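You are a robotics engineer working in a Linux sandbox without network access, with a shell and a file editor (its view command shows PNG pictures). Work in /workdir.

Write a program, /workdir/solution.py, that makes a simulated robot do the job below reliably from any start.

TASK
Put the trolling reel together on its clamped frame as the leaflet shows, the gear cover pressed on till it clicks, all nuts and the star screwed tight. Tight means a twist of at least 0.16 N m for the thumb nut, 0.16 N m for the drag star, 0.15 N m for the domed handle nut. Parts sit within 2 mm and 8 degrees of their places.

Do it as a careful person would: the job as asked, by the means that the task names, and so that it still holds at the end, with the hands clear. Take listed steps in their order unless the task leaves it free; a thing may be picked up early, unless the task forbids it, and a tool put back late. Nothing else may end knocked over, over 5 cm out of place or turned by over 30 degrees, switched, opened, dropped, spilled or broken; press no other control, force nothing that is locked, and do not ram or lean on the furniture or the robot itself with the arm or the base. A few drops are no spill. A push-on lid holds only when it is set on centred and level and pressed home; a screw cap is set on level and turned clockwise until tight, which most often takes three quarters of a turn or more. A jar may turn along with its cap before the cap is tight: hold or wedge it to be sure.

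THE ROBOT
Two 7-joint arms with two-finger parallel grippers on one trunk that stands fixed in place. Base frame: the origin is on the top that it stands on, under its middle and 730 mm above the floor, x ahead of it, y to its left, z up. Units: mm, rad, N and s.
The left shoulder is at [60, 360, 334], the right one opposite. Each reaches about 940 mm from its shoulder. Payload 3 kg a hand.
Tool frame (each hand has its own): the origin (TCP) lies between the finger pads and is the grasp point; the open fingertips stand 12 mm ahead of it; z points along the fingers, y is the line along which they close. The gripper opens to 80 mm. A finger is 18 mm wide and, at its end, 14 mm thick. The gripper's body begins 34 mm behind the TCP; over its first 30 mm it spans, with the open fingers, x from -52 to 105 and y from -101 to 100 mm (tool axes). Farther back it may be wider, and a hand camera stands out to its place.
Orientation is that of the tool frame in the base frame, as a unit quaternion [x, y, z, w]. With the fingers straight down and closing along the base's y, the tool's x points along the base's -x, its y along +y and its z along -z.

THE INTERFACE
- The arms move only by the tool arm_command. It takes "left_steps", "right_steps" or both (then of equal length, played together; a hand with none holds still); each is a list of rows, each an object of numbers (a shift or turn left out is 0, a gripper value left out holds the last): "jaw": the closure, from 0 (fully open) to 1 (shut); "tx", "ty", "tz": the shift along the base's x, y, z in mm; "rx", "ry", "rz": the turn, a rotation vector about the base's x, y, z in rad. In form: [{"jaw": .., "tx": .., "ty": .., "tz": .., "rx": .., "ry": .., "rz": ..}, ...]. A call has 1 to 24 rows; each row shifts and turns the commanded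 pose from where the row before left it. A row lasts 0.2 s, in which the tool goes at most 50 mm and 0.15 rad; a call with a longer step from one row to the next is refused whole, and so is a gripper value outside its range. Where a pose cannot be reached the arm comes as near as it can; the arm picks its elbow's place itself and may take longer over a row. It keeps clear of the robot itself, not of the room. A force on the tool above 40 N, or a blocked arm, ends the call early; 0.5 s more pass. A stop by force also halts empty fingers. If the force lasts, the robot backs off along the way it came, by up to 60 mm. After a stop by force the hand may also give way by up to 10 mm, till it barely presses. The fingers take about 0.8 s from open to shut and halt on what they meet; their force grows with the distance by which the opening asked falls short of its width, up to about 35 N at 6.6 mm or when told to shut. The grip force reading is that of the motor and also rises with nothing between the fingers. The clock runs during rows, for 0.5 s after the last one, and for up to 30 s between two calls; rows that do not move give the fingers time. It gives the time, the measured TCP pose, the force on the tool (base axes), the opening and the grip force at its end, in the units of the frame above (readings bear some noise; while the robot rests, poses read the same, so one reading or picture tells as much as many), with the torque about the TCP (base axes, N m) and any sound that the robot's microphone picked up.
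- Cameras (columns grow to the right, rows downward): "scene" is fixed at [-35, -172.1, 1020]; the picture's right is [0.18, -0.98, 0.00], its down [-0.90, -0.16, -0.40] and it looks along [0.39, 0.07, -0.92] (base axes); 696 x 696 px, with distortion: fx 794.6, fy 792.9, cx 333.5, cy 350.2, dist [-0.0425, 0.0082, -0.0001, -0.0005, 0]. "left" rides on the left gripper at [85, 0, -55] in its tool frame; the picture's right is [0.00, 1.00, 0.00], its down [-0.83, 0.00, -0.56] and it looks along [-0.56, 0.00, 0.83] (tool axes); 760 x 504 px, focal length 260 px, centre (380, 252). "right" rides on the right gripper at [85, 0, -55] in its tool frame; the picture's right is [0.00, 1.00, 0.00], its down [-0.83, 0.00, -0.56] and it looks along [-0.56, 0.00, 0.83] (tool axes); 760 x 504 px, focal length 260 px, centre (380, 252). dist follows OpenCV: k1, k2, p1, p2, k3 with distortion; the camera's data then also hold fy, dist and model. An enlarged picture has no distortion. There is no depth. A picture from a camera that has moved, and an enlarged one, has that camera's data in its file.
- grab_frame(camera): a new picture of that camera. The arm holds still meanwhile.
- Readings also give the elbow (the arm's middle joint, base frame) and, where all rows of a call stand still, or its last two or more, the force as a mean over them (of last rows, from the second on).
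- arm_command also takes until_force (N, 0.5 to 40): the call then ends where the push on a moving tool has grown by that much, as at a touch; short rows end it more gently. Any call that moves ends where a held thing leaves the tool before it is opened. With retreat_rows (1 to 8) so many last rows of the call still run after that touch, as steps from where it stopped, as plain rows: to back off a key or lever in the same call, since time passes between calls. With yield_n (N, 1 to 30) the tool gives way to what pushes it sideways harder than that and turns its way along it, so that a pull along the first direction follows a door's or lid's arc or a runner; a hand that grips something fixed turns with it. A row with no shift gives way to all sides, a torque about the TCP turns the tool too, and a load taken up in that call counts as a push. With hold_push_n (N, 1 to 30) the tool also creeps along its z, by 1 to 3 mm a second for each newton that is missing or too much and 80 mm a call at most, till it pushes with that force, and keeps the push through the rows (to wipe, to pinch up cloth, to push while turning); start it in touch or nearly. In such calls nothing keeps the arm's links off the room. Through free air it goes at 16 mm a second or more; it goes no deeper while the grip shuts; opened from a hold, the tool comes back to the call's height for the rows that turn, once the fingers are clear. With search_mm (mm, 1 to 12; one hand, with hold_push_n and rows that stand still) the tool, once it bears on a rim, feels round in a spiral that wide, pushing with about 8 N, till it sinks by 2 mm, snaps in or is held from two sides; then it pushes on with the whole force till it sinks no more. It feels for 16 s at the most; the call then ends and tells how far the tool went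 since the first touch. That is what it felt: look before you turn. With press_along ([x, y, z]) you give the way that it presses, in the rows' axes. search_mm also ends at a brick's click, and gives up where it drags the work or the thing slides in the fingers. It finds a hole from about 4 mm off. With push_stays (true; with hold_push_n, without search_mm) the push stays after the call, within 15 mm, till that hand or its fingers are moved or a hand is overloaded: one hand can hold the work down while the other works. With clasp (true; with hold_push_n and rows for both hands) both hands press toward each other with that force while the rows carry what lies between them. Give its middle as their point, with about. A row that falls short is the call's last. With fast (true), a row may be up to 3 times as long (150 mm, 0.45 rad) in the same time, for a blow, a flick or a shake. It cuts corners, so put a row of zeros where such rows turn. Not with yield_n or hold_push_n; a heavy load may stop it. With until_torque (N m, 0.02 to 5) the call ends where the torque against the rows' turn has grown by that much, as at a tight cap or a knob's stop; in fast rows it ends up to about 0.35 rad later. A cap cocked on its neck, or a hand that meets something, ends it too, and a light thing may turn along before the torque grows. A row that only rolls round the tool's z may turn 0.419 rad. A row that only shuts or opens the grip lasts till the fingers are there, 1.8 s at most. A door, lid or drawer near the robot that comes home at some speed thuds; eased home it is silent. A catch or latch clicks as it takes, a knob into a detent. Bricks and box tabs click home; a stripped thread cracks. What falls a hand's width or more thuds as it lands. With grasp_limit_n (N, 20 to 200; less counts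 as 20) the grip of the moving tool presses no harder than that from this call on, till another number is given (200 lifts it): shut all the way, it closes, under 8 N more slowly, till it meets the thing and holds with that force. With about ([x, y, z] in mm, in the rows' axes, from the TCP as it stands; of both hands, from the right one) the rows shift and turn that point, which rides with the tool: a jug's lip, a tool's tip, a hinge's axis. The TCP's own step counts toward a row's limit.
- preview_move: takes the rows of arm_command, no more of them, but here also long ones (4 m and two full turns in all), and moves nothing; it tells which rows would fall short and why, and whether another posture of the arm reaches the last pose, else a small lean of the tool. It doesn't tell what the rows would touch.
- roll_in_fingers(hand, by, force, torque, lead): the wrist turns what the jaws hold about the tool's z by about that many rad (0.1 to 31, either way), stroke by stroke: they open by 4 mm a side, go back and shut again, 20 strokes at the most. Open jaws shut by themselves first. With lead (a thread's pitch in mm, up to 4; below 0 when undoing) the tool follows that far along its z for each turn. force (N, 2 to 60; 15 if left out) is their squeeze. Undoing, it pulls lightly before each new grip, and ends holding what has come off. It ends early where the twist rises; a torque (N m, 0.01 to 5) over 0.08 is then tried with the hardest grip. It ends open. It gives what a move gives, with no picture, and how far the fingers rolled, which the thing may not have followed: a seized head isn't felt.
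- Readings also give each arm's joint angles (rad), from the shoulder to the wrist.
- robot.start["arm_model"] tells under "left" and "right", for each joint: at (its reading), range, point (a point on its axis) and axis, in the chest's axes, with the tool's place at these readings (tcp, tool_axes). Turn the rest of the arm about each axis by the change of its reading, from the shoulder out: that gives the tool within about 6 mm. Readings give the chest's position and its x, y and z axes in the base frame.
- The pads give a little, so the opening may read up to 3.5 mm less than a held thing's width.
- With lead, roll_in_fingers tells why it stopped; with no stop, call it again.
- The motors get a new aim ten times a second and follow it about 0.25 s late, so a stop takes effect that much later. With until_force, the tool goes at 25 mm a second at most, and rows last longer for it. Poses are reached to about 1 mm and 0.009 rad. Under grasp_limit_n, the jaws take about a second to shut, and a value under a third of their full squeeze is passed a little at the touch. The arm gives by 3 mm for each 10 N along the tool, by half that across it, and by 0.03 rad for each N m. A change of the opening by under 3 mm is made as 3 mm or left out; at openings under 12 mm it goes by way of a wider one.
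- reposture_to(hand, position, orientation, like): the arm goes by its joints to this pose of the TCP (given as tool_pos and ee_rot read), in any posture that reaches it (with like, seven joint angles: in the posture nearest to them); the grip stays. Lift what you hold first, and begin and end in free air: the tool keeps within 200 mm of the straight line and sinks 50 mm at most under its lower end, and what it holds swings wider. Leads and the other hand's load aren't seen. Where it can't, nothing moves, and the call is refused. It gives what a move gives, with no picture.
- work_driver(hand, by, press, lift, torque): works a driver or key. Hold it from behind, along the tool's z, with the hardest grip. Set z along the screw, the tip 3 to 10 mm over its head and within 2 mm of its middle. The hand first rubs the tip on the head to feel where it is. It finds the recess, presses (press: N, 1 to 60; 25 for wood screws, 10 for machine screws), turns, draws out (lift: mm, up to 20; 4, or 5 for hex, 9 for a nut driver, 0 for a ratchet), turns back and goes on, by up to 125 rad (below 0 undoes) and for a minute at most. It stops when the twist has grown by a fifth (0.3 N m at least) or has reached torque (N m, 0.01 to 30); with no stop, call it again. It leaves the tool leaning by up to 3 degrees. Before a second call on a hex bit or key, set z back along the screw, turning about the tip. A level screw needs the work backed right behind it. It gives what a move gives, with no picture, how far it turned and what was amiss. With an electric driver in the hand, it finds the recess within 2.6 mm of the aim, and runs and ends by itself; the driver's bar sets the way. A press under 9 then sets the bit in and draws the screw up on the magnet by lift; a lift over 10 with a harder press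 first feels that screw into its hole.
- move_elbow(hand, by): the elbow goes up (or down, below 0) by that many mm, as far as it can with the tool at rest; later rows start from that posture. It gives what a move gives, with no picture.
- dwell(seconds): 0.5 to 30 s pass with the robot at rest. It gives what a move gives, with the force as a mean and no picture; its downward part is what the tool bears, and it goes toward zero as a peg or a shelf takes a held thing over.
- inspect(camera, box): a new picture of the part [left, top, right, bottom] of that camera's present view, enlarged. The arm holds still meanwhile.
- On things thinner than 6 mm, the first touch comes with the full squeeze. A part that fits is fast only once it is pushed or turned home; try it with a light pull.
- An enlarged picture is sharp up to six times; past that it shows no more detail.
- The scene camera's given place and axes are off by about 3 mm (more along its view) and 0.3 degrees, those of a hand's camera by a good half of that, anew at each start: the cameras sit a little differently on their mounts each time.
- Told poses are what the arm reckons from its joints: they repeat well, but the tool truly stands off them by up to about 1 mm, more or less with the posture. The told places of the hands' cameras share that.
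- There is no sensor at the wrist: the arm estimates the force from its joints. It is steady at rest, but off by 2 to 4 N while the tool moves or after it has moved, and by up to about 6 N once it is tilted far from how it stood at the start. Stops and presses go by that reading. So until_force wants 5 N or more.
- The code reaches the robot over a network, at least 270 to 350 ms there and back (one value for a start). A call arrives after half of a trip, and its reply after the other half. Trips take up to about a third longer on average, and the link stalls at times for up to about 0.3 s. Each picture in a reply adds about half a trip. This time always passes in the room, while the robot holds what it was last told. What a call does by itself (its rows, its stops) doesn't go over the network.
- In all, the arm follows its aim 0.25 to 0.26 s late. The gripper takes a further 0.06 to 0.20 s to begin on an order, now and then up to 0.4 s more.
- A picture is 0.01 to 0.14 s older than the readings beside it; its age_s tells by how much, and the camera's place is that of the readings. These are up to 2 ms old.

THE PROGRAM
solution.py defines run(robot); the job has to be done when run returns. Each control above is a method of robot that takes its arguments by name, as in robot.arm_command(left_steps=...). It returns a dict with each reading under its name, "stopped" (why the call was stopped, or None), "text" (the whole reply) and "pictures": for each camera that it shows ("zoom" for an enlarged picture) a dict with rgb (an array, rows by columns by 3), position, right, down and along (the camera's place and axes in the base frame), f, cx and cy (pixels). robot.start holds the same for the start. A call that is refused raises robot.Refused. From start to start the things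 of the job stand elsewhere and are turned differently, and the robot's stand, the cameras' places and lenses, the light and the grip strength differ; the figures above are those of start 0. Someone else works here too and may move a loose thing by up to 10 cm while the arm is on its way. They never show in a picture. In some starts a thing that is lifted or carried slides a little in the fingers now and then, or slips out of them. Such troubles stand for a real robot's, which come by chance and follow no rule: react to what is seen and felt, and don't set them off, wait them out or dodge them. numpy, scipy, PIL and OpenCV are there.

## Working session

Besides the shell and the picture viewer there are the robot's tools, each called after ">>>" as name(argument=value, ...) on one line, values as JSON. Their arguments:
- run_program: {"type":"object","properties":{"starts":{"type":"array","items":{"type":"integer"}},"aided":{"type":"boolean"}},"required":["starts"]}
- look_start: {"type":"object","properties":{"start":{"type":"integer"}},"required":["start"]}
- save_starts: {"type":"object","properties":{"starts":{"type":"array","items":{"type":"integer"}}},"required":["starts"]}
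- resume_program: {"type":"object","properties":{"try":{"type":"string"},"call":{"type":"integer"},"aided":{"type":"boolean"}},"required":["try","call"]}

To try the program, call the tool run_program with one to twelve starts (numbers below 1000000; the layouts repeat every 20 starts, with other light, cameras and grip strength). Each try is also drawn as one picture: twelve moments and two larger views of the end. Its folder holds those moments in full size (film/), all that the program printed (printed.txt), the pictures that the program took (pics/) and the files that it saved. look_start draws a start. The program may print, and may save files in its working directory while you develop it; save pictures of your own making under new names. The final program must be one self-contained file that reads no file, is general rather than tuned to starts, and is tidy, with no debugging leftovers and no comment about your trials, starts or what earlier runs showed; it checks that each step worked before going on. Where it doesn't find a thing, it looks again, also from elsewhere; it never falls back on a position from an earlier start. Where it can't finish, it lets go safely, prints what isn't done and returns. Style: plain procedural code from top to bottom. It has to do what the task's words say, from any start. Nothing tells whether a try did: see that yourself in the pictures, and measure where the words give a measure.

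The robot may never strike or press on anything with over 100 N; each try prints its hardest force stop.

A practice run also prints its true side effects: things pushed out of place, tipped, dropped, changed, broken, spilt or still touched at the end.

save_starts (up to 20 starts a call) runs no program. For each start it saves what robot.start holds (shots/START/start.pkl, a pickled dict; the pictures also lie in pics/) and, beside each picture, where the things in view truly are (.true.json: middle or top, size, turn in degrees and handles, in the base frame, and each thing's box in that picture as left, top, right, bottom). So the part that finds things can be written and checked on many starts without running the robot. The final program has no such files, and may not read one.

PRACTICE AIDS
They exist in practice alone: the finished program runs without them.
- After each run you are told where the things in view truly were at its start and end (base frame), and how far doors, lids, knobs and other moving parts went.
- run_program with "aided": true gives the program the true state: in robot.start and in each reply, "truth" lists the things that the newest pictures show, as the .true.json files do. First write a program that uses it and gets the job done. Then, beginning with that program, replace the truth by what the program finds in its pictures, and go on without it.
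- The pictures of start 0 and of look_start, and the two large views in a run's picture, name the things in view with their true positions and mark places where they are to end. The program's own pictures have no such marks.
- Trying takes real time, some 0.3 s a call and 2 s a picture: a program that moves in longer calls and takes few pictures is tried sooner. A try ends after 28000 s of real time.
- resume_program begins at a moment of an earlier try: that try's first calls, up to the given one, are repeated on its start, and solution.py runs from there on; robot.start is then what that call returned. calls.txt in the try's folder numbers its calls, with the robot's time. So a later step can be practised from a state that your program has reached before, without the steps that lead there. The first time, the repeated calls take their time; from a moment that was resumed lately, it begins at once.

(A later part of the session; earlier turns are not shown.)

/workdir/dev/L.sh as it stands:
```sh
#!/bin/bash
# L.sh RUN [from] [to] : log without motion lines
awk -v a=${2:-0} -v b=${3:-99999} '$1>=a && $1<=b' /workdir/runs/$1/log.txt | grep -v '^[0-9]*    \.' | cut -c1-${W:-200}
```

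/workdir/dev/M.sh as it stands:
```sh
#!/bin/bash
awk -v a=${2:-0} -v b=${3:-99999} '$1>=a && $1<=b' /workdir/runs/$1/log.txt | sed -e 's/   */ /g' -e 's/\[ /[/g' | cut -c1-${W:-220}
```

View /workdir/v/a.png

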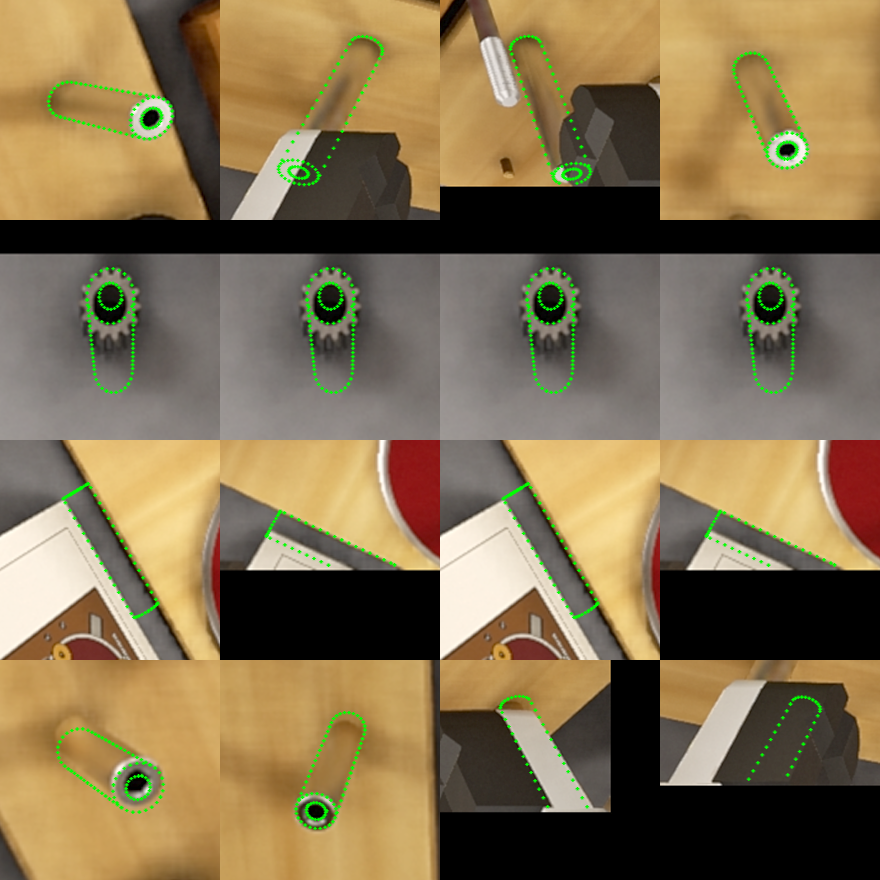

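>>> run_program(starts=[60,61,63,65,66,68,69,70,71,76], aided=true)

```text
start 60: the program ran to its end; ended at 3020 s after 1334 calls; force stops 0; side effects: none; picture: runs/028_start60/film.png
truly, at the start (base frame, mm): reel pillar middle [415.0, 100.0, 36.0], turned -90.0 degrees; reel pillar middle [415.0, 165.0, 36.0], turned -90.0 degrees; reel foot middle [534.0, 174.0, 28.0], turned -138.0 degrees; wound reel spool middle [450.0, -330.0, 56.0], turned -90.0 degrees; reel head plate middle [445.0, -197.0, 43.0], turned -90.0 degrees; small pinion middle [249.0, 119.0, 15.0], turned 113.0 degrees; main gear middle [330.0, -347.0, 19.0], turned -90.0 degrees; black drag washer middle [350.0, 100.0, 19.0], turned -90.0 degrees; steel washer middle [293.0, 173.0, 9.0], turned -84.0 degrees; white spacer sleeve middle [260.0, -235.0, 16.0], turned 151.0 degrees; reel handle middle [134.0, -25.0, 15.0], turned -179.0 degrees; thumb nut middle [207.0, -183.0, 15.0], turned -35.0 degrees; thumb nut middle [287.0, -194.0, 15.0], turned 17.0 degrees; thumb nut middle [86.0, 41.0, 7.0], turned 12.0 degrees; gear cover middle [468.0, -7.0, 12.0], turned 6.0 degrees; drag star middle [330.0, -260.0, 19.0], turned -90.0 degrees
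truly, at the end (base frame, mm): reel foot middle [284.0, -25.0, 58.0], turned -90.0 degrees; wound reel spool middle [340.0, -25.0, 67.0], turned -75.0 degrees; reel head plate middle [340.0, -25.0, 121.0], turned -90.0 degrees; reel handle middle [370.0, -25.0, 156.0], turned 89.0 degrees; thumb nut middle [289.0, -25.0, 101.0], turned -36.0 degrees; thumb nut middle [349.0, 25.0, 101.0], turned -130.0 degrees; thumb nut middle [349.0, -75.0, 101.0], turned -12.0 degrees; gear cover middle [362.0, -25.0, 106.0], turned -88.0 degrees; drag star middle [370.0, -25.0, 133.0], turned -94.0 degrees; domed handle nut middle [370.0, -25.0, 155.0], turned 50.0 degrees; wire brush middle [370.0, -620.0, 170.0], turned -88.0 degrees
Setback: the hand cannot get at the thumb nut.
Setback: the hand cannot get at the cover.
Setback: there is no clear way for the hand.
Setback: there is no clear way for the hand.
The reel is put together.

start 61: the program ran to its end; ended at 2537 s after 1168 calls; force stops 1, the hardest at 40 N; side effects: none; picture: runs/028_start61/film.png
truly, at the start (base frame, mm): reel pillar middle [415.0, 100.0, 36.0], turned -90.0 degrees; reel pillar middle [415.0, 165.0, 36.0], turned -90.0 degrees; reel foot middle [482.0, 148.0, 36.0], turned -49.0 degrees; wound reel spool middle [450.0, -330.0, 56.0], turned -90.0 degrees; reel head plate middle [440.0, -186.0, 43.0], turned -83.0 degrees; small pinion middle [489.0, 227.0, 7.0], turned 89.0 degrees; main gear middle [330.0, -347.0, 19.0], turned -90.0 degrees; black drag washer middle [350.0, 100.0, 19.0], turned -90.0 degrees; steel washer middle [374.0, 161.0, 9.0], turned -89.0 degrees; white spacer sleeve middle [275.0, -269.0, 16.0], turned 80.0 degrees; reel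 handle middle [239.0, -47.0, 15.0], turned -88.0 degrees; thumb nut middle [256.0, 151.0, 15.0], turned -130.0 degrees; thumb nut middle [207.0, 240.0, 7.0], turned -47.0 degrees; thumb nut middle [170.0, 59.0, 7.0], turned -86.0 degrees; gear cover middle [119.0, -97.0, 12.0], turned 79.0 degrees; drag star middle [330.0, -260.0, 19.0], turned -90.0 degrees
truly, at the end (base frame, mm): reel pillar middle [349.0, 25.0, 58.0], turned -77.0 degrees; reel pillar middle [348.0, -75.0, 58.0], turned -128.0 degrees; reel foot middle [284.0, -25.0, 58.0], turned -90.0 degrees; wound reel spool middle [340.0, -25.0, 67.0], turned -59.0 degrees; reel head plate middle [340.0, -25.0, 121.0], turned -90.0 degrees; small pinion middle [340.0, -25.0, 101.0], turned -10.0 degrees; steel washer middle [370.0, -25.0, 110.0], turned -116.0 degrees; white spacer sleeve middle [370.0, -25.0, 119.0], turned 87.0 degrees; reel handle middle [370.0, -25.0, 156.0], turned 89.0 degrees; thumb nut middle [349.0, -75.0, 101.0], turned 88.0 degrees; thumb nut middle [289.0, -25.0, 101.0], turned -21.0 degrees; thumb nut middle [349.0, 25.0, 101.0], turned 39.0 degrees; gear cover middle [362.0, -25.0, 106.0], turned -89.0 degrees; drag star middle [370.0, -25.0, 133.0], turned -6.0 degrees; domed handle nut middle [370.0, -25.0, 155.0], turned 142.0 degrees; wire brush middle [370.0, -620.0, 170.0], turned -88.0 degrees
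Setback: the hand was stopped: stopped in row 3 (right hand): the held thing left the tool; the commanded pose is now the measured one.
Setback: the hand cannot get at the steel washer.
Setback: the cover has moved.
Setback: the cover is not where it was seen.
Setback: the hand was stopped: stopped in row 1 (left hand): the held thing left the tool; the commanded pose is now the measured one.
Setback: there is no clear way for the hand.
The reel is put together.

start 63: the program ran to its end; ended at 2426 s after 1118 calls; force stops 0; side effects: none; picture: runs/028_start63/film.png
truly, at the start (base frame, mm): reel pillar middle [415.0, -100.0, 36.0], turned -90.0 degrees; reel pillar middle [415.0, -35.0, 36.0], turned -90.0 degrees; reel foot middle [446.0, -204.0, 28.0], turned 155.0 degrees; wound reel spool middle [426.0, -558.0, 54.0], turned 60.0 degrees; reel head plate middle [447.0, -383.0, 43.0], turned -93.0 degrees; small pinion middle [150.0, -213.0, 7.0], turned -149.0 degrees; main gear middle [330.0, -547.0, 19.0], turned -90.0 degrees; black drag washer middle [350.0, -100.0, 19.0], turned -90.0 degrees; steel washer middle [278.0, -33.0, 9.0], turned -88.0 degrees; white spacer sleeve middle [205.0, -551.0, 16.0], turned 50.0 degrees; reel handle middle [225.0, -484.0, 23.0], turned -148.0 degrees; thumb nut middle [442.0, 29.0, 7.0], turned 178.0 degrees; thumb nut middle [512.0, -13.0, 15.0], turned 83.0 degrees; thumb nut middle [129.0, -74.0, 7.0], turned -3.0 degrees; gear cover middle [222.0, -196.0, 12.0], turned 18.0 degrees; drag star middle [330.0, -460.0, 19.0], turned -90.0 degrees
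truly, at the end (base frame, mm): reel pillar middle [349.0, -175.0, 58.0], turned -113.0 degrees; reel pillar middle [348.0, -275.0, 58.0], turned -83.0 degrees; reel foot middle [284.0, -225.0, 58.0], turned -89.0 degrees; wound reel spool middle [340.0, -225.0, 67.0], turned -44.0 degrees; reel head plate middle [340.0, -225.0, 121.0], turned -90.0 degrees; black drag washer middle [370.0, -225.0, 107.0], turned -75.0 degrees; white spacer sleeve middle [370.0, -225.0, 119.0], turned 96.0 degrees; reel handle middle [370.0, -225.0, 156.0], turned -90.0 degrees; thumb nut middle [349.0, -175.0, 101.0], turned 60.0 degrees; thumb nut middle [289.0, -225.0, 101.0], turned 97.0 degrees; thumb nut middle [349.0, -275.0, 101.0], turned 9.0 degrees; gear cover middle [362.0, -225.0, 106.0], turned -92.0 degrees; drag star middle [370.0, -225.0, 133.0], turned -63.0 degrees; domed handle nut middle [370.0, -225.0, 155.0], turned -137.0 degrees
Setback: the fingers met something on their way down to the main gear.
Setback: there is no clear way for the hand.
Setback: the hand cannot get at the steel washer.
Setback: the hand was stopped: stopped in row 5 (right hand): the held thing left the tool; the commanded pose is now the measured one.
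The reel is put together.

start 65: the program ran to its end; ended at 2768 s after 1221 calls; force stops 0; side effects: none; picture: runs/028_start65/film.png
truly, at the start (base frame, mm): reel pillar middle [415.0, 100.0, 36.0], turned -90.0 degrees; reel pillar middle [415.0, 165.0, 36.0], turned -90.0 degrees; reel foot middle [345.0, 214.0, 28.0], turned -178.0 degrees; wound reel spool middle [463.0, -356.0, 54.0], turned 14.0 degrees; reel head plate middle [448.0, -201.0, 43.0], turned -91.0 degrees; small pinion middle [187.0, -76.0, 7.0], turned -105.0 degrees; main gear middle [330.0, -347.0, 19.0], turned -90.0 degrees; black drag washer middle [350.0, 100.0, 19.0], turned -90.0 degrees; steel washer middle [350.0, 165.0, 18.0], turned -90.0 degrees; reel handle middle [170.0, 63.0, 15.0], turned -105.0 degrees; thumb nut middle [261.0, 132.0, 15.0], turned 64.0 degrees; thumb nut middle [479.0, 111.0, 15.0], turned 99.0 degrees; thumb nut middle [195.0, -36.0, 7.0], turned -79.0 degrees; gear cover middle [185.0, -199.0, 17.0], turned 169.0 degrees; drag star middle [330.0, -260.0, 19.0], turned -90.0 degrees; domed handle nut middle [134.0, -124.0, 9.0], turned 80.0 degrees
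truly, at the end (base frame, mm): reel foot middle [284.0, -25.0, 58.0], turned -93.0 degrees; reel head plate middle [340.0, -25.0, 121.0], turned -90.0 degrees; white spacer sleeve middle [370.0, -25.0, 119.0], turned -98.0 degrees; reel handle middle [370.0, -25.0, 156.0], turned 89.0 degrees; thumb nut middle [349.0, 25.0, 101.0], turned 164.0 degrees; thumb nut middle [289.0, -25.0, 101.0], turned 77.0 degrees; thumb nut middle [349.0, -75.0, 101.0], turned -150.0 degrees; gear cover middle [362.0, -25.0, 106.0], turned -89.0 degrees; drag star middle [370.0, -25.0, 133.0], turned 115.0 degrees; domed handle nut middle [370.0, -25.0, 155.0], turned -130.0 degrees; wire brush middle [370.0, -620.0, 170.0], turned -88.0 degrees
Setback: the spool is not on its seat.
Setback: the spool did not come with the hand.
Setback: the spool did not come with the hand.
Setback: the spool did not come with the hand.
Setback: the spool did not come with the hand.
Setback: the spool has moved.
Setback: the spool did not come with the hand.
Setback: the spool is not where it was seen.
Setback: the thumb nut is not where it was seen.
The reel is put together.

start 66: the program ran to its end; ended at 3020 s after 1154 calls; force stops 1, the hardest at 40 N; side effects: none; picture: runs/028_start66/film.png
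truly, at the start (base frame, mm): reel pillar middle [415.0, -300.0, 36.0], turned -90.0 degrees; reel pillar middle [415.0, -235.0, 36.0], turned -90.0 degrees; reel foot middle [196.0, -369.0, 28.0], turned -169.0 degrees; wound reel spool middle [450.0, -730.0, 56.0], turned -90.0 degrees; reel head plate middle [444.0, -564.0, 43.0], turned -87.0 degrees; small pinion middle [233.0, -492.0, 7.0], turned 178.0 degrees; main gear middle [330.0, -747.0, 19.0], turned -90.0 degrees; black drag washer middle [350.0, -300.0, 19.0], turned -90.0 degrees; steel washer middle [262.0, -238.0, 9.0], turned -96.0 degrees; white spacer sleeve middle [149.0, -638.0, 8.0], turned -161.0 degrees; reel handle middle [232.0, -769.0, 23.0], turned 134.0 degrees; thumb nut middle [238.0, -299.0, 15.0], turned -28.0 degrees; thumb nut middle [459.0, -259.0, 15.0], turned -43.0 degrees; thumb nut middle [496.0, -166.0, 7.0], turned -173.0 degrees; gear cover middle [107.0, -528.0, 12.0], turned 82.0 degrees; drag star middle [330.0, -660.0, 19.0], turned -90.0 degrees
truly, at the end (base frame, mm): reel pillar middle [415.0, -300.0, 36.0], turned -90.0 degrees; reel pillar middle [418.0, -240.0, 37.0], turned -84.0 degrees; reel foot middle [196.0, -369.0, 28.0], turned -169.0 degrees; wound reel spool middle [450.0, -730.0, 56.0], turned -90.0 degrees; reel head plate middle [444.0, -564.0, 43.0], turned -87.0 degrees; small pinion middle [338.0, -585.0, 15.0], turned 152.0 degrees; main gear middle [330.0, -747.0, 19.0], turned -90.0 degrees; black drag washer middle [350.0, -300.0, 19.0], turned -90.0 degrees; steel washer middle [293.0, -225.0, 9.0], turned -138.0 degrees; white spacer sleeve middle [149.0, -638.0, 8.0], turned -161.0 degrees; reel handle middle [232.0, -769.0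, 23.0], turned 134.0 degrees; thumb nut middle [393.0, -169.0, 7.0], turned 68.0 degrees; thumb nut middle [459.0, -259.0, 15.0], turned -43.0 degrees; thumb nut middle [496.0, -166.0, 7.0], turned -173.0 degrees; gear cover middle [107.0, -528.0, 12.0], turned 82.0 degrees; drag star middle [330.0, -660.0, 19.0], turned -90.0 degrees
Setback: the foot does not come to lie well.
Setback: the hand was stopped: stopped in row 2 (right hand): the force on the tool passed its limit at 40 N (the readings are from after the stop); the commanded pose is now the measured one.
Setback: the hand cannot get at the foot.
Setback: the foot is not where it was seen.
Setback: the hand cannot get at the foot.
Setback: the hand cannot get at the foot.
Setback: the hand cannot get at the foot.
Setback: the hand cannot get at the foot.
Setback: the hand cannot get at the foot.
Setback: the hand cannot get at the foot.
Setback: the hand cannot get at the foot.
Setback: the hand cannot get at the foot.
Not done: foot, pillar, pillar, spool, head plate, thumb nut, thumb nut, thumb nut, main gear, pinion, black washer, steel washer, sleeve, cover, star, handle, domed nut

start 68: the program ran to its end; ended at 2773 s after 1206 calls; force stops 1, the hardest at 40 N; side effects: none; picture: runs/028_start68/film.png
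truly, at the start (base frame, mm): reel pillar middle [415.0, 100.0, 36.0], turned -90.0 degrees; reel pillar middle [415.0, 165.0, 36.0], turned -90.0 degrees; reel foot middle [467.0, 47.0, 28.0], turned -111.0 degrees; wound reel spool middle [450.0, -330.0, 56.0], turned -90.0 degrees; reel head plate middle [445.0, -193.0, 43.0], turned -90.0 degrees; small pinion middle [403.0, 226.0, 7.0], turned -6.0 degrees; main gear middle [330.0, -347.0, 19.0], turned -90.0 degrees; black drag washer middle [350.0, 100.0, 19.0], turned -90.0 degrees; steel washer middle [293.0, 138.0, 9.0], turned -114.0 degrees; white spacer sleeve middle [116.0, -65.0, 8.0], turned -30.0 degrees; reel handle middle [218.0, -140.0, 23.0], turned -170.0 degrees; thumb nut middle [114.0, -196.0, 7.0], turned -135.0 degrees; thumb nut middle [220.0, 4.0, 7.0], turned -24.0 degrees; thumb nut middle [456.0, -82.0, 7.0], turned -7.0 degrees; gear cover middle [332.0, -165.0, 20.0], turned -90.0 degrees; drag star middle [330.0, -260.0, 19.0], turned -90.0 degrees
truly, at the end (base frame, mm): reel pillar middle [349.0, 25.0, 58.0], turned -83.0 degrees; reel pillar middle [349.0, -76.0, 58.0], turned -54.0 degrees; reel foot middle [284.0, -25.0, 58.0], turned -90.0 degrees; wound reel spool middle [340.0, -25.0, 67.0], turned -2.0 degrees; reel head plate middle [340.0, -25.0, 121.0], turned -90.0 degrees; small pinion middle [340.0, -25.0, 101.0], turned -98.0 degrees; main gear middle [370.0, -25.0, 101.0], turned -51.0 degrees; black drag washer middle [371.0, -25.0, 107.0], turned -137.0 degrees; reel handle middle [370.0, -25.0, 156.0], turned 81.0 degrees; thumb nut middle [349.0, 25.0, 101.0], turned 23.0 degrees; thumb nut middle [289.0, -25.0, 101.0], turned -12.0 degrees; thumb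 nut middle [349.0, -75.0, 101.0], turned 83.0 degrees; gear cover middle [362.0, -25.0, 106.0], turned -90.0 degrees; drag star middle [370.0, -25.0, 133.0], turned -5.0 degrees; domed handle nut middle [370.0, -25.0, 155.0], turned 113.0 degrees; wire brush middle [370.0, -620.0, 170.0], turned -88.0 degrees
Setback: there is no clear way for the hand.
Setback: there is no clear way for the hand.
Setback: there is no clear way for the hand.
Setback: there is no clear way for the hand.
Setback: there is no clear way for the hand.
Setback: there is no clear way for the hand.
Setback: there is no clear way for the hand.
Setback: there is no clear way for the hand.
Setback: there is no clear way for the hand.
Setback: the thumb nut is not where it was seen.
Setback: the hand was stopped: stopped in row 4 (left hand): the held thing left the tool; the commanded pose is now the measured one.
The reel is put together.

start 69: the program ran to its end; ended at 2324 s after 1068 calls; force stops 1, the hardest at 40 N; side effects: none; picture: runs/028_start69/film.png
truly, at the start (base frame, mm): reel pillar middle [415.0, 100.0, 36.0], turned -90.0 degrees; reel pillar middle [415.0, 165.0, 36.0], turned -90.0 degrees; reel foot middle [476.0, -88.0, 28.0], turned -26.0 degrees; wound reel spool middle [450.0, -330.0, 56.0], turned -90.0 degrees; reel head plate middle [445.0, -193.0, 43.0], turned -90.0 degrees; small pinion middle [322.0, 226.0, 7.0], turned 22.0 degrees; main gear middle [330.0, -347.0, 19.0], turned -90.0 degrees; black drag washer middle [350.0, 100.0, 19.0], turned -90.0 degrees; steel washer middle [350.0, 165.0, 18.0], turned -90.0 degrees; white spacer sleeve middle [319.0, -190.0, 16.0], turned -12.0 degrees; reel handle middle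 [228.0, -157.0, 31.0], turned -102.0 degrees; thumb nut middle [379.0, 251.0, 11.0], turned -1.0 degrees; thumb nut middle [492.0, 11.0, 7.0], turned 159.0 degrees; thumb nut middle [118.0, -127.0, 7.0], turned 32.0 degrees; gear cover middle [162.0, -46.0, 12.0], turned -69.0 degrees; drag star middle [330.0, -260.0, 19.0], turned -90.0 degrees
truly, at the end (base frame, mm): reel pillar middle [348.0, 26.0, 58.0], turned -120.0 degrees; reel pillar middle [349.0, -75.0, 58.0], turned -158.0 degrees; reel foot middle [284.0, -25.0, 58.0], turned -90.0 degrees; wound reel spool middle [340.0, -25.0, 67.0], turned -72.0 degrees; reel head plate middle [340.0, -25.0, 121.0], turned -90.0 degrees; small pinion middle [340.0, -25.0, 101.0], turned 126.0 degrees; main gear middle [370.0, -25.0, 101.0], turned -119.0 degrees; black drag washer middle [458.0, 11.0, 2.0], turned -152.0 degrees; steel washer middle [370.0, -25.0, 107.0], turned -149.0 degrees; white spacer sleeve middle [371.0, -24.0, 117.0], turned 11.0 degrees; reel handle middle [370.0, -25.0, 156.0], turned -90.0 degrees; thumb nut middle [349.0, -75.0, 101.0], turned 156.0 degrees; thumb nut middle [289.0, -25.0, 101.0], turned 131.0 degrees; thumb nut middle [349.0, 25.0, 101.0], turned -88.0 degrees; gear cover middle [362.0, -24.0, 106.0], turned -90.0 degrees; drag star middle [370.0, -24.0, 133.0], turned -95.0 degrees
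Setback: the steel washer is not on its seat.
Setback: the steel washer did not come with the hand.
The reel is put together.

start 70: the program ran to its end; ended at 1823 s after 981 calls; force stops 0; side effects: none; picture: runs/028_start70/film.png
truly, at the start (base frame, mm): reel pillar middle [415.0, -300.0, 36.0], turned -90.0 degrees; reel pillar middle [415.0, -235.0, 36.0], turned -90.0 degrees; reel foot middle [480.0, -459.0, 28.0], turned 79.0 degrees; wound reel spool middle [450.0, -730.0, 56.0], turned -90.0 degrees; reel head plate middle [449.0, -595.0, 43.0], turned -91.0 degrees; small pinion middle [266.0, -211.0, 15.0], turned -151.0 degrees; main gear middle [330.0, -747.0, 19.0], turned -90.0 degrees; black drag washer middle [350.0, -300.0, 19.0], turned -90.0 degrees; steel washer middle [287.0, -260.0, 9.0], turned -117.0 degrees; white spacer sleeve middle [269.0, -692.0, 16.0], turned -157.0 degrees; reel handle middle [282.0, -600.0, 17.0], turned 82.0 degrees; thumb nut middle [130.0, -482.0, 7.0], turned 142.0 degrees; thumb nut middle [176.0, -448.0, 7.0], turned -106.0 degrees; gear cover middle [98.0, -645.0, 12.0], turned 140.0 degrees; drag star middle [331.0, -659.0, 19.0], turned -90.0 degrees; domed handle nut middle [234.0, -745.0, 17.0], turned -92.0 degrees
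truly, at the end (base frame, mm): reel pillar middle [348.0, -476.0, 58.0], turned -116.0 degrees; reel pillar middle [349.0, -375.0, 58.0], turned -114.0 degrees; reel foot middle [284.0, -425.0, 58.0], turned -90.0 degrees; wound reel spool middle [340.0, -425.0, 67.0], turned -147.0 degrees; reel head plate middle [340.0, -425.0, 121.0], turned -90.0 degrees; small pinion middle [266.0, -211.0, 15.0], turned -151.0 degrees; main gear middle [330.0, -747.0, 19.0], turned -90.0 degrees; black drag washer middle [350.0, -300.0, 19.0], turned -90.0 degrees; steel washer middle [287.0, -260.0, 9.0], turned -117.0 degrees; white spacer sleeve middle [269.0, -692.0, 16.0], turned -157.0 degrees; reel handle middle [282.0, -600.0, 17.0], turned 82.0 degrees; thumb nut middle [289.0, -425.0, 101.0], turned 123.0 degrees; thumb nut middle [131.0, -195.0, 7.0], turned -70.0 degrees; thumb nut middle [176.0, -448.0, 7.0], turned -106.0 degrees; gear cover middle [98.0, -645.0, 12.0], turned 140.0 degrees; drag star middle [331.0, -659.0, 19.0], turned -90.0 degrees
Setback: there is no clear way for the hand.
Setback: there is no clear way for the hand.
Setback: there is no clear way for the hand.
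Setback: the hand was stopped: stopped in row 1 (left hand): the arm was blocked (arm near the other arm); the commanded pose is now the measured one.
Setback: there is no clear way for the hand.
Setback: there is no clear way for the hand.
Setback: there is no clear way for the hand.
Setback: there is no clear way for the hand.
Setback: there is no clear way for the hand.
Setback: the fingers do not get round with the thumb nut.
Setback: there is no clear way for the hand.
Setback: there is no clear way for the hand.
Setback: the fingers do not get round with the thumb nut.
Setback: the fingers do not get round with the thumb nut.
Not done: thumb nut, thumb nut, thumb nut, main gear, pinion, black washer, steel washer, sleeve, cover, star, handle, domed nut

start 71: the program ran to its end; ended at 2335 s after 1045 calls; force stops 1, the hardest at 40 N; side effects: none; picture: runs/028_start71/film.png
truly, at the start (base frame, mm): reel pillar middle [415.0, 100.0, 36.0], turned -90.0 degrees; reel pillar middle [415.0, 165.0, 36.0], turned -90.0 degrees; reel foot middle [484.0, 237.0, 11.0], turned 11.0 degrees; wound reel spool middle [435.0, -357.0, 54.0], turned -93.0 degrees; reel head plate middle [438.0, -212.0, 43.0], turned -93.0 degrees; small pinion middle [473.0, 147.0, 15.0], turned 66.0 degrees; main gear middle [330.0, -347.0, 19.0], turned -90.0 degrees; black drag washer middle [350.0, 100.0, 19.0], turned -90.0 degrees; steel washer middle [288.0, 153.0, 9.0], turned -53.0 degrees; white spacer sleeve middle [221.0, -8.0, 8.0], turned 28.0 degrees; reel handle middle [152.0, -107.0, 15.0], turned 5.0 degrees; thumb nut middle [262.0, 228.0, 7.0], turned -29.0 degrees; thumb nut middle [66.0, 110.0, 7.0], turned -153.0 degrees;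 thumb nut middle [464.0, 98.0, 15.0], turned 93.0 degrees; gear cover middle [108.0, -27.0, 12.0], turned -109.0 degrees; drag star middle [330.0, -260.0, 19.0], turned -93.0 degrees
truly, at the end (base frame, mm): reel pillar middle [348.0, 25.0, 58.0], turned -79.0 degrees; reel pillar middle [348.0, -75.0, 58.0], turned -77.0 degrees; reel foot middle [284.0, -25.0, 58.0], turned 90.0 degrees; wound reel spool middle [340.0, -25.0, 67.0], turned -67.0 degrees; reel head plate middle [340.0, -25.0, 121.0], turned -90.0 degrees; small pinion middle [340.0, -25.0, 101.0], turned -52.0 degrees; black drag washer middle [370.0, -24.0, 107.0], turned -105.0 degrees; white spacer sleeve middle [370.0, -25.0, 119.0], turned 2.0 degrees; reel handle middle [370.0, -25.0, 156.0], turned -91.0 degrees; thumb nut middle [349.0, -75.0, 101.0], turned 99.0 degrees; thumb nut middle [349.0, 25.0, 101.0], turned 116.0 degrees; thumb nut middle [289.0, -25.0, 101.0], turned 59.0 degrees; gear cover middle [362.0, -25.0, 106.0], turned -90.0 degrees; drag star middle [370.0, -25.0, 133.0], turned -19.0 degrees; domed handle nut middle [370.0, -25.0, 155.0], turned -66.0 degrees; wire brush middle [370.0, -620.0, 170.0], turned -88.0 degrees
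Setback: the hand was stopped: stopped in row 3 (left hand): the force on the tool passed its limit at 40 N (the readings are from after the stop); the commanded pose is now the measured one.
The reel is put together.

start 76: the program ran to its end; ended at 2355 s after 1048 calls; force stops 0; side effects: none; picture: runs/028_start76/film.png
truly, at the start (base frame, mm): reel pillar middle [415.0, 100.0, 36.0], turned -90.0 degrees; reel pillar middle [415.0, 165.0, 36.0], turned -90.0 degrees; reel foot middle [280.0, 143.0, 36.0], turned -96.0 degrees; wound reel spool middle [450.0, -330.0, 56.0], turned -90.0 degrees; reel head plate middle [437.0, -210.0, 43.0], turned -90.0 degrees; small pinion middle [316.0, 212.0, 7.0], turned 22.0 degrees; main gear middle [330.0, -347.0, 19.0], turned -90.0 degrees; black drag washer middle [350.0, 100.0, 19.0], turned -90.0 degrees; steel washer middle [350.0, 165.0, 18.0], turned -90.0 degrees; white spacer sleeve middle [348.0, -115.0, 15.0], turned -178.0 degrees; reel handle middle [219.0, -246.0, 23.0], turned -25.0 degrees; thumb nut middle [293.0, 272.0, 15.0], turned 159.0 degrees; thumb nut middle [460.0, -64.0, 7.0], turned 64.0 degrees; thumb nut middle [100.0, 13.0, 7.0], turned -7.0 degrees; gear cover middle [167.0, 13.0, 12.0], turned -17.0 degrees; drag star middle [330.0, -260.0, 19.0], turned -90.0 degrees
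truly, at the end (base frame, mm): reel pillar middle [349.0, 25.0, 58.0], turned -80.0 degrees; reel pillar middle [349.0, -75.0, 58.0], turned -130.0 degrees; reel foot middle [284.0, -25.0, 58.0], turned -90.0 degrees; wound reel spool middle [340.0, -25.0, 67.0], turned -13.0 degrees; reel head plate middle [340.0, -25.0, 121.0], turned -90.0 degrees; white spacer sleeve middle [370.0, -25.0, 119.0], turned -77.0 degrees; reel handle middle [370.0, -25.0, 156.0], turned -90.0 degrees; thumb nut middle [349.0, 25.0, 101.0], turned 145.0 degrees; thumb nut middle [289.0, -25.0, 101.0], turned 59.0 degrees; thumb nut middle [349.0, -75.0, 101.0], turned -37.0 degrees; gear cover middle [362.0, -25.0, 106.0], turned -91.0 degrees; drag star middle [370.0, -25.0, 133.0], turned -80.0 degrees; domed handle nut middle [370.0, -25.0, 155.0], turned -74.0 degrees; wire brush middle [370.0, -620.0, 170.0], turned -88.0 degrees
The reel is put together.
```

```bash
cd /workdir; grep -n "== STEP" runs/028_start69/log.txt | sed -n 11,14p; a=$(grep "== STEP 10" runs/028_start69/log.txt | cut -d' ' -f1); b=$(grep "== STEP 13" runs/028_start69/log.txt | cut -d' ' -f1); W=230 dev/L.sh 028_start69 $a $b | grep -v "plan_for\|check_seat"
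```

```text
545:1390 == STEP 10 black washer call 641
581:1472 == STEP 11 steel washer call 685
656:1664 == STEP 12 sleeve call 776
685:1726 == STEP 13 cover call 809
1390 seen_on_reel pinion off[ 0.1  0.4 -0.2] [340.  -23.1  93.8] y133.4 t0.3 s0.95 next0.55 o35 small pinion[340.0, -25.0, 101.0]y126.0t0; cpu0.8
1390 do_step DONE pinion real2442 cpu33.7
1390 == STEP 10 black washer call 641
1409 examine black washer [350.  101.4  16.7] y-1.4 t0.1 up1.0 {'black washer': 0.88} o36  cpu2.8
1431 take black washer hover0.90 all0.85 d[-0.  -0.   0.2] w35.0/35.9 cpu0.8
1437 has_slid black washer True d[-8.6 -0.4  5.5] r[ 0.  -7.   0.2] tight0.45 loose0.67 d[-8.6 -0.4  5.5] r[ 0.  -7.   0.2] o37 cpu0.4
1440 has_slid black washer False d[ 0.1 -0.1 -0. ] r[0.  0.8 0. ] tight0.57 loose0.62 d[ 1.8 -0.3 -1.5] r[0.1 3.3 1.1] o38 cpu0.5
1463 seen_on_reel black washer off[-0.1  0.1  0.9] [369.8 -23.4 106.9] y-60.2 t0.3 s0.28 next0.32 o39  cpu0.7
1472 seen_on_reel black washer off[ 0.   0.  -0.9] [369.9 -23.5 105.1] y-59.9 t0.1 s0.36 next0.37 o40  cpu0.8
1472 do_step DONE black washer real2602 cpu17.6
1472 == STEP 11 steel washer call 685
1489 examine steel washer [349.8 166.3  16.3] y0.3 t0.0 up1.0 {'steel washer': 0.87} o41  cpu2.7
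1507 take steel washer hover0.82 all0.83 d[-0.  -0.1  0.2] w30.8/32.0 cpu0.3
1513 has_slid steel washer False d[-0.3  0.3  0.3] r[-0.   0.3 -0. ] tight0.84 loose0.85 d[-1.1  0.4  0.8] r[-0.1 -0.1  0. ] o42 cpu0.4
1543 seen_on_reel steel washer off[-0.4  0.4 -3.4] [369.5 -23.2 105.6] y-60.3 t0.2 s0.96 next0.53 o43 steel washer[370.0, -24.0, 107.0]y-152.0t0; cpu0.8
1552 seen_on_reel steel washer off[-0.   0.3 -3.3] [369.9 -23.2 105.7] y-59.7 t0.6 s0.96 next0.56 o44 steel washer[370.0, -24.0, 107.0]y-152.0t0; cpu0.7
1555 recover lost[('steel washer', array([369.9, -23.5, 110.3]))] cpu0.0
1566 hunt steel washer at[369.9 -23.5 110.3] True [370.  -22.8 106.6]up1.0 0.71 TRUTH black drag washer[458.0, 11.0, 2.0]y-152.0t0; steel washer[370.0, -24.0, 107.0]y-152.0t0; cpu6.0
1588 examine steel washer* [366.6 -24.3 120.7] y-83.1 t28.6 up0.9 {'steel washer': 0.83} o45  cpu3.4
1618 examine steel washer* [369.5 -23.  106.2] y0.4 t0.1 up1.0 {'steel washer': 0.8} o46  cpu3.2
1648   best steel washer [370.  -23.4 105.5] y0.4 t0.1 0.84 o47
1648 SETBACK do_step do_step/bring/<genexpr>/fetch/take/take : the steel washer did not come with the hand
1650 recover lost[] cpu0.0
1664 seen_on_reel steel washer off[-0.5  0.1 -2.1] [369.4 -23.4 106.9] y-0.3 t1.1 s0.88 next0.55 o48 steel washer[370.0, -25.0, 107.0]y-149.0t0; cpu0.7
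1664 do_step DONE steel washer real2949 cpu2.5
1664 == STEP 12 sleeve call 776
1678 examine sleeve [ 318.9 -188.9    7.7] y-8.5 t0.1 up1.0 {'sleeve': 0.91, 'thumb nut': 0.47, 'pinion': 0.54, 'domed nut': 0.44} o49  cpu7.4
1698 take sleeve hover0.90 all0.88 d[ 0.2 -0.2  0. ] w15.4/16.0 cpu0.3
1702 has_slid sleeve False d[-0.7 -0.2  0.2] r[-0.1 -1.2 -0. ] tight0.87 loose0.88 d[-1.8 -0.2  0.8] r[-0.  -1.9  0.1] o50 cpu0.4
1726 seen_on_reel sleeve off[ 0.5  0.3 -0.9] [370.4 -23.2 111.1] y13.4 t0.6 s0.68 next0.48 o51 white spacer sleeve[371.0, -24.0, 117.0]y11.0t0; cpu0.6
1726 do_step DONE sleeve real3070 cpu17.1
1726 == STEP 13 cover call 809
```

```bash
cd /workdir; W=170 dev/M.sh 028_start69 1431 1452; cat > dev/O.py <<'E'
import sys,glob,cv2,numpy as np
run=sys.argv[1];ims=[cv2.imread(glob.glob(f'/workdir/runs/{run}/o{int(n):03d}_*.jpg')[0]) for n in sys.argv[2:]]
rows=[[]]
for im in ims:
    if sum(i.shape[1] for i in rows[-1])+im.shape[1]>1320: rows.append([])
    rows[-1].append(im)
cv2.imwrite('/workdir/v/a.png',np.vstack([np.pad(np.hstack(r),((0,0),(0,1320-sum(i.shape[1] for i in r)),(0,0))) for r in rows]))
E
python3 dev/O.py 028_start69 37 38 39 40 45
```

```text
1431 . r arm until_for=20 [349.7 100.4 50.1] y-121.2 t0.2 F [0.2 0.1 0.7] Tz-0.17 w 35.0 q3 0.51 q7 -2.76 
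1431 take black washer hover0.90 all0.85 d[-0. -0. 0.2] w35.0/35.9 cpu0.8
1433 . r arm [349.2 100.4 190.6] y-121.2 t0.2 F [-0.2 -0.2 0.5] Tz-0.05 w 35.0 q3 0.77 q7 -2.97 
1436 . r arm [369.3 -23.6 190.1] y-179.8 t0.4 F [-0.4 0.9 0. ] Tz-0.02 w 35.0 q3 0.68 q7 -2.34 
1437 . r arm [369.2 -23.6 176.3] y179.7 t0.3 F [0.7 0.7 1. ] Tz0.00 w 35.0 q3 0.68 q7 -2.32 
1437 has_slid black washer True d[-8.6 -0.4 5.5] r[0. -7. 0.2] tight0.45 loose0.67 d[-8.6 -0.4 5.5] r[0. -7. 0.2] o37 cpu0.4
1440 . r arm [376.2 -23.9 181.8] y-179.4 t6.7 F [0.5 -0.6 0.6] Tz-0.16 w 35.0 q3 0.68 q7 -2.21 
1440 has_slid black washer False d[0.1 -0.1 -0. ] r[0. 0.8 0. ] tight0.57 loose0.62 d[1.8 -0.3 -1.5] r[0.1 3.3 1.1] o38 cpu0.5
1442 . r arm [376.4 -23.8 174.7] y180.0 t6.1 F [0.6 -0.1 -0.1] Tz0.04 w 35.0 q3 0.68 q7 -2.19 
1444 . r arm until_for=7 [376.8 -23.5 165.6] y180.0 t6.1 F [1.5 -0.4 1. ] Tz0.04 w 35.0 q3 0.68 q7 -2.15 stopped in row 8 (right hand): UF; ~ now lies on the row's line, 
```

View /workdir/v/a.png

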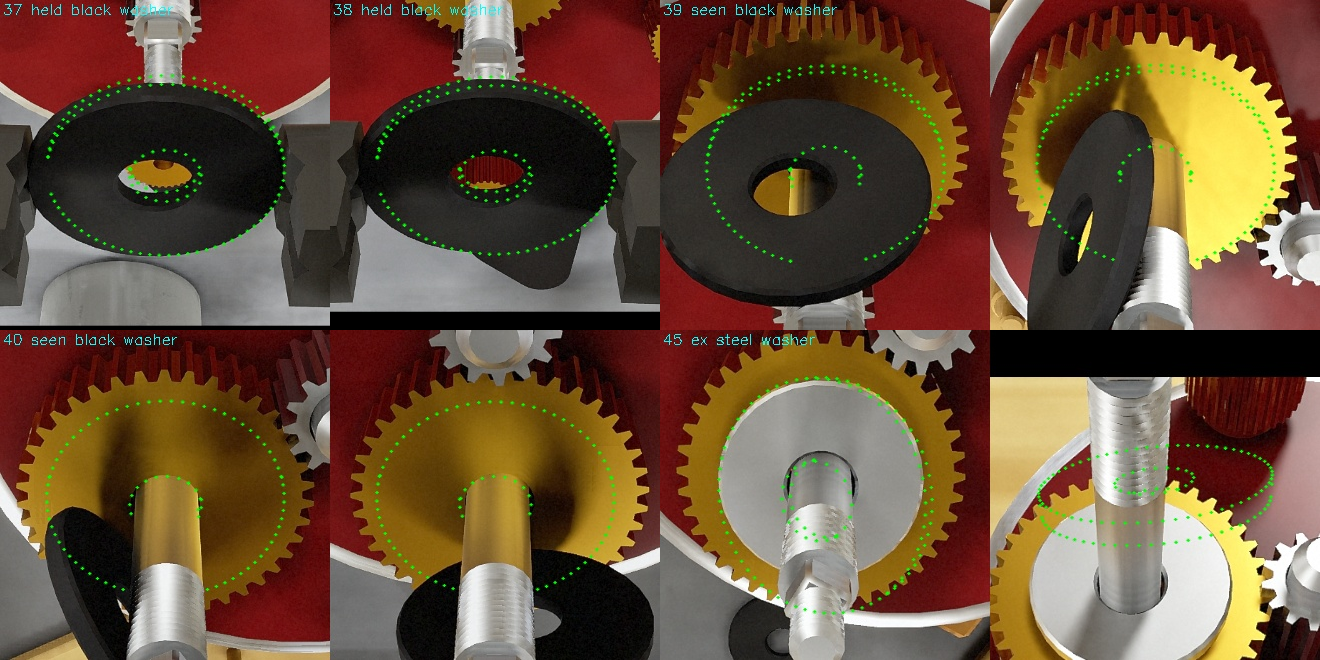

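```bash
cd /workdir; cat > dev/stats.py <<'E'
import re,glob,collections,sys,numpy as np
S=collections.defaultdict(list);H=collections.defaultdict(list);X=collections.defaultdict(list);T=collections.defaultdict(list)
for f in sorted(f for p in sys.argv[1:] for f in glob.glob(f'/workdir/runs/{p}*/log.txt')):
    n=f.split('start')[1].split('/')[0]
    for l in open(f):
        m=re.match(r'\d+ seen_on_reel (.*?) off\[(.*?)\].* s([\d.]+) next([\d.]+) (o\d+)',l)
        if m: S[m[1]].append((float(m[3]),float(m[2].split()[2]),n+m[5]))
        m=re.match(r'\d+ has_slid (.*?) (True|False) .*tight([\d.]+) loose([\d.]+).* (o\d+)',l)
        if m: H[m[1]].append((float(m[3] if m[2]=='False' else m[4]),m[2][0],n+m[5]))
        m=re.match(r'\d+ take (.*?) hover([\d.]+) all([\d.]+)',l)
        if m: T[m[1]].append(float(m[2]))
for k in S:
    s=sorted(S[k]);z=[x[1] for x in s];h=sorted(H[k])
    print(f"{k:12s} SEAT med{np.median([x[0] for x in s]):.2f} low",' '.join(f'{a:.2f}/{b}/{c}' for a,b,c in s[:3]),f"z{min(z)}..{max(z)} | HELD med{np.median([x[0] for x in h]):.2f}",' '.join(f'{a:.2f}{b}{c}' for a,b,c in h[:4]),'| hover',min(T[k]))
E
python3 dev/stats.py 028; grep -h "has_slid.* True" runs/028*/log.txt | cut -c1-130
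```

```text
foot         SEAT med0.84 low 0.80/0.2/60o3 0.82/0.1/69o3 0.83/0.3/76o3 z-0.3..0.5 | HELD med0.88 0.77F71o6 0.79F71o2 0.80F60o2 0.86T70o4 | hover 0.8
pillar       SEAT med0.91 low 0.85/-0.4/69o6 0.87/-0.6/69o9 0.89/-0.4/63o6 z-1.2..0.1 | HELD med0.93 0.58F65o5 0.67F71o12 0.87F65o8 0.87F69o8 | hover 0.83
spool        SEAT med0.83 low 0.42/59.4/65o15 0.48/69.4/65o16 0.77/0.8/60o12 z-0.0..69.4 | HELD med0.78 0.47F65o14 0.54F65o13 0.63F60o11 0.63T65o11 | hover 0.82
head plate   SEAT med0.67 low 0.65/0.6/60o15 0.65/0.9/69o15 0.66/0.7/70o19 z0.4..0.9 | HELD med0.68 0.50F71o21 0.55F68o14 0.57F65o35 0.65F70o18 | hover 0.73
thumb nut    SEAT med0.75 low 0.70/-5.0/61o28 0.71/-4.7/76o24 0.72/-0.2/63o22 z-5.7..0.8 | HELD med0.81 0.25F63o21 0.50F69o25 0.57F70o21 0.57T66o34 | hover 0.67
main gear    SEAT med0.69 low 0.66/-0.1/68o41 0.66/0.2/61o31 0.66/0.4/69o30 z-0.1..0.4 | HELD med0.76 0.59F61o30 0.60F76o33 0.63F63o31 0.71F69o29 | hover 0.63
pinion       SEAT med0.95 low 0.86/-0.3/76o37 0.89/0.2/61o34 0.95/-0.2/69o35 z-0.3..0.4 | HELD med0.92 0.53F69o34 0.63T69o33 0.75T66o8 0.85F61o33 | hover 0.87
black washer SEAT med0.95 low 0.28/0.9/69o39 0.36/-0.9/69o40 0.90/0.2/61o37 z-0.9..0.9 | HELD med0.81 0.57F69o38 0.67T69o37 0.70F71o42 0.81F60o51 | hover 0.77
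steel washer SEAT med0.92 low 0.83/-0.5/60o55 0.87/-0.3/61o41 0.88/-2.1/69o48 z-3.4..-0.0 | HELD med0.76 0.64F60o54 0.65F65o61 0.69F76o42 0.75F71o45 | hover 0.8
sleeve       SEAT med0.82 low 0.68/-0.9/69o51 0.72/-0.5/65o65 0.78/-0.6/61o44 z-1.6..0.4 | HELD med0.84 0.78F60o57 0.79F61o43 0.79F65o64 0.79F76o47 | hover 0.88
cover        SEAT med0.85 low 0.76/-0.0/65o68 0.79/-0.1/69o54 0.80/-0.6/60o65 z-0.6..-0.0 | HELD med0.89 0.80F68o56 0.85F60o64 0.87F65o67 0.88F60o61 | hover 0.74
star         SEAT med0.82 low 0.76/-5.8/61o55 0.78/-5.8/69o58 0.79/-6.2/76o55 z-6.2..0.2 | HELD med0.88 0.81F63o52 0.83F65o70 0.85F61o53 0.87F76o53 | hover 0.84
handle       SEAT med0.78 low 0.74/-0.4/61o64 0.75/-0.7/69o61 0.76/-0.7/68o68 z-0.7..-0.4 | HELD med0.62 0.39F60o31 0.45F65o74 0.49F61o57 0.55F68o65 | hover 0.57
domed nut    SEAT med0.78 low 0.73/-5.0/61o68 0.73/-5.0/76o64 0.76/0.2/76o63 z-6.5..0.6 | HELD med0.72 0.57F60o77 0.64F60o75 0.65F69o66 0.65T69o63 | hover 0.67
1870 has_slid main gear True d[ 2.8 -0.  -1.6] r[-0.1 -2.8  4.2] tight0.46 loose0.86 d[ 2.8 -0.  -1.6] r[-0.1 -2.8  4.2] o43 cpu1.
2408 has_slid cover True d[ 3.3 -0.2 -0.9] r[-0.   0.5 -0.4] tight0.59 loose0.88 d[ 3.3 -0.2 -0.9] r[-0.   0.5 -0.4] o63 cpu0.4
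2276 has_slid handle True d[7.7 0.3 1. ] r[-0.1 17.2  2.4] tight0.36 loose0.63 d[7.7 0.3 1. ] r[-0.1 17.2  2.4] o61 cpu0.5
2171 has_slid handle True d[ 0.8 -0.1  0.2] r[ 0.  -8.3 -0. ] tight0.22 loose0.58 d[ 0.8 -0.1  0.2] r[ 0.  -8.3 -0. ] o57 cpu0.8
359 has_slid spool True d[-3.6  0.7  2.4] r[ 0.1 -0.5  0.3] tight0.45 loose0.63 d[-3.6  0.7  2.4] r[ 0.1 -0.5  0.3] o11 cpu0.7
952 has_slid spool True d[4.3 0.3 7. ] r[-0.   6.7 -0.1] tight0.69 loose0.94 d[4.3 0.3 7. ] r[-0.   6.7 -0.1] o31 cpu0.6
1182 has_slid thumb nut True d[ 3.2  1.1 -2.1] r[ 0.1  1.3 -0.2] tight0.58 loose0.75 d[ 3.2  1.1 -2.1] r[ 0.1  1.3 -0.2] o39 cpu0.
448 has_slid pinion True d[-0.  -0.7 -0.1] r[ 9.5  0.  -7.8] tight0.68 loose0.75 d[-1.3  0.5 -2. ] r[-0.8 -9.1 -7.3] o8 cpu0.9
1441 has_slid thumb nut True d[-1.4 -0.3 -4.8] r[ -0.5 -14.3  -4.4] tight0.53 loose0.81 d[-1.4 -0.3 -4.8] r[ -0.5 -14.3  -4.4] o33
1453 has_slid thumb nut True d[-5.2  0.8  3.3] r[-0.1 -2.4  2.9] tight0.36 loose0.57 d[-5.2  0.8  3.3] r[-0.1 -2.4  2.9] o34 cpu0.
1824 has_slid pinion True d[0.6 0.4 0.8] r[  3.3   0.2 -19.6] tight0.93 loose0.91 d[0.6 0.1 0.9] r[ 0.4 -0.   5.9] o43 cpu0.7
1359 has_slid pinion True d[ 0.2 -0.1  0.2] r[ -0.    0.2 -12.7] tight0.54 loose0.63 d[ 2.9  0.3 -1.2] r[  0.6  -4.8 -12.5] o33 cp
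1437 has_slid black washer True d[-8.6 -0.4  5.5] r[ 0.  -7.   0.2] tight0.45 loose0.67 d[-8.6 -0.4  5.5] r[ 0.  -7.   0.2] o37 cp
2155 has_slid domed nut True d[-3.7  1.   4.4] r[ 0.  -0.1  0.8] tight0.48 loose0.65 d[-3.7  1.   4.4] r[ 0.  -0.1  0.8] o63 cpu0.
2163 has_slid domed nut True d[ 1.7 -0.1 -4.6] r[-0.  -2.8  0.2] tight0.36 loose0.74 d[ 1.7 -0.1 -4.6] r[-0.  -2.8  0.2] o64 cpu0.
2171 has_slid domed nut True d[ 4.2  0.3 -0.7] r[0.  1.2 0.4] tight0.37 loose0.72 d[ 4.2  0.3 -0.7] r[0.  1.2 0.4] o65 cpu0.3
347 has_slid foot True d[-3.3 -0.6 -1.3] r[-0.1 -0.3 -0.4] tight0.32 loose0.86 d[-3.3 -0.6 -1.3] r[-0.1 -0.3 -0.4] o4 cpu0.5
1663 has_slid sleeve True d[-3.3 -0.5  0.2] r[0.2 0.5 0.2] tight0.49 loose0.90 d[-3.3 -0.5  0.2] r[0.2 0.5 0.2] o45 cpu0.3
```

```bash
cd /workdir; cat > dev/O.py <<'E'
import sys,glob,cv2,numpy as np,re
ims=[]
for a in sys.argv[1:]:
    s,n=a.split('o');d=sorted(glob.glob(f'/workdir/runs/*_start{s}'))[-1];im=cv2.imread(glob.glob(f'{d}/o{int(n):03d}_*.jpg')[0]);cv2.putText(im,s,(2,30),0,.5,(255,255,0),1);ims.append(im)
rows=[[]]
for im in ims:
    if sum(i.shape[1] for i in rows[-1])+im.shape[1]>1320: rows.append([])
    rows[-1].append(im)
cv2.imwrite('/workdir/v/a.png',np.vstack([np.pad(np.hstack(r),((0,0),(0,1320-sum(i.shape[1] for i in r)),(0,0))) for r in rows]))
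E
python3 dev/O.py 63o21 69o25 69o34 69o63 69o64 69o66 65o11 65o13 65o14 60o31 61o57 65o5
```

```text
(no output)
```

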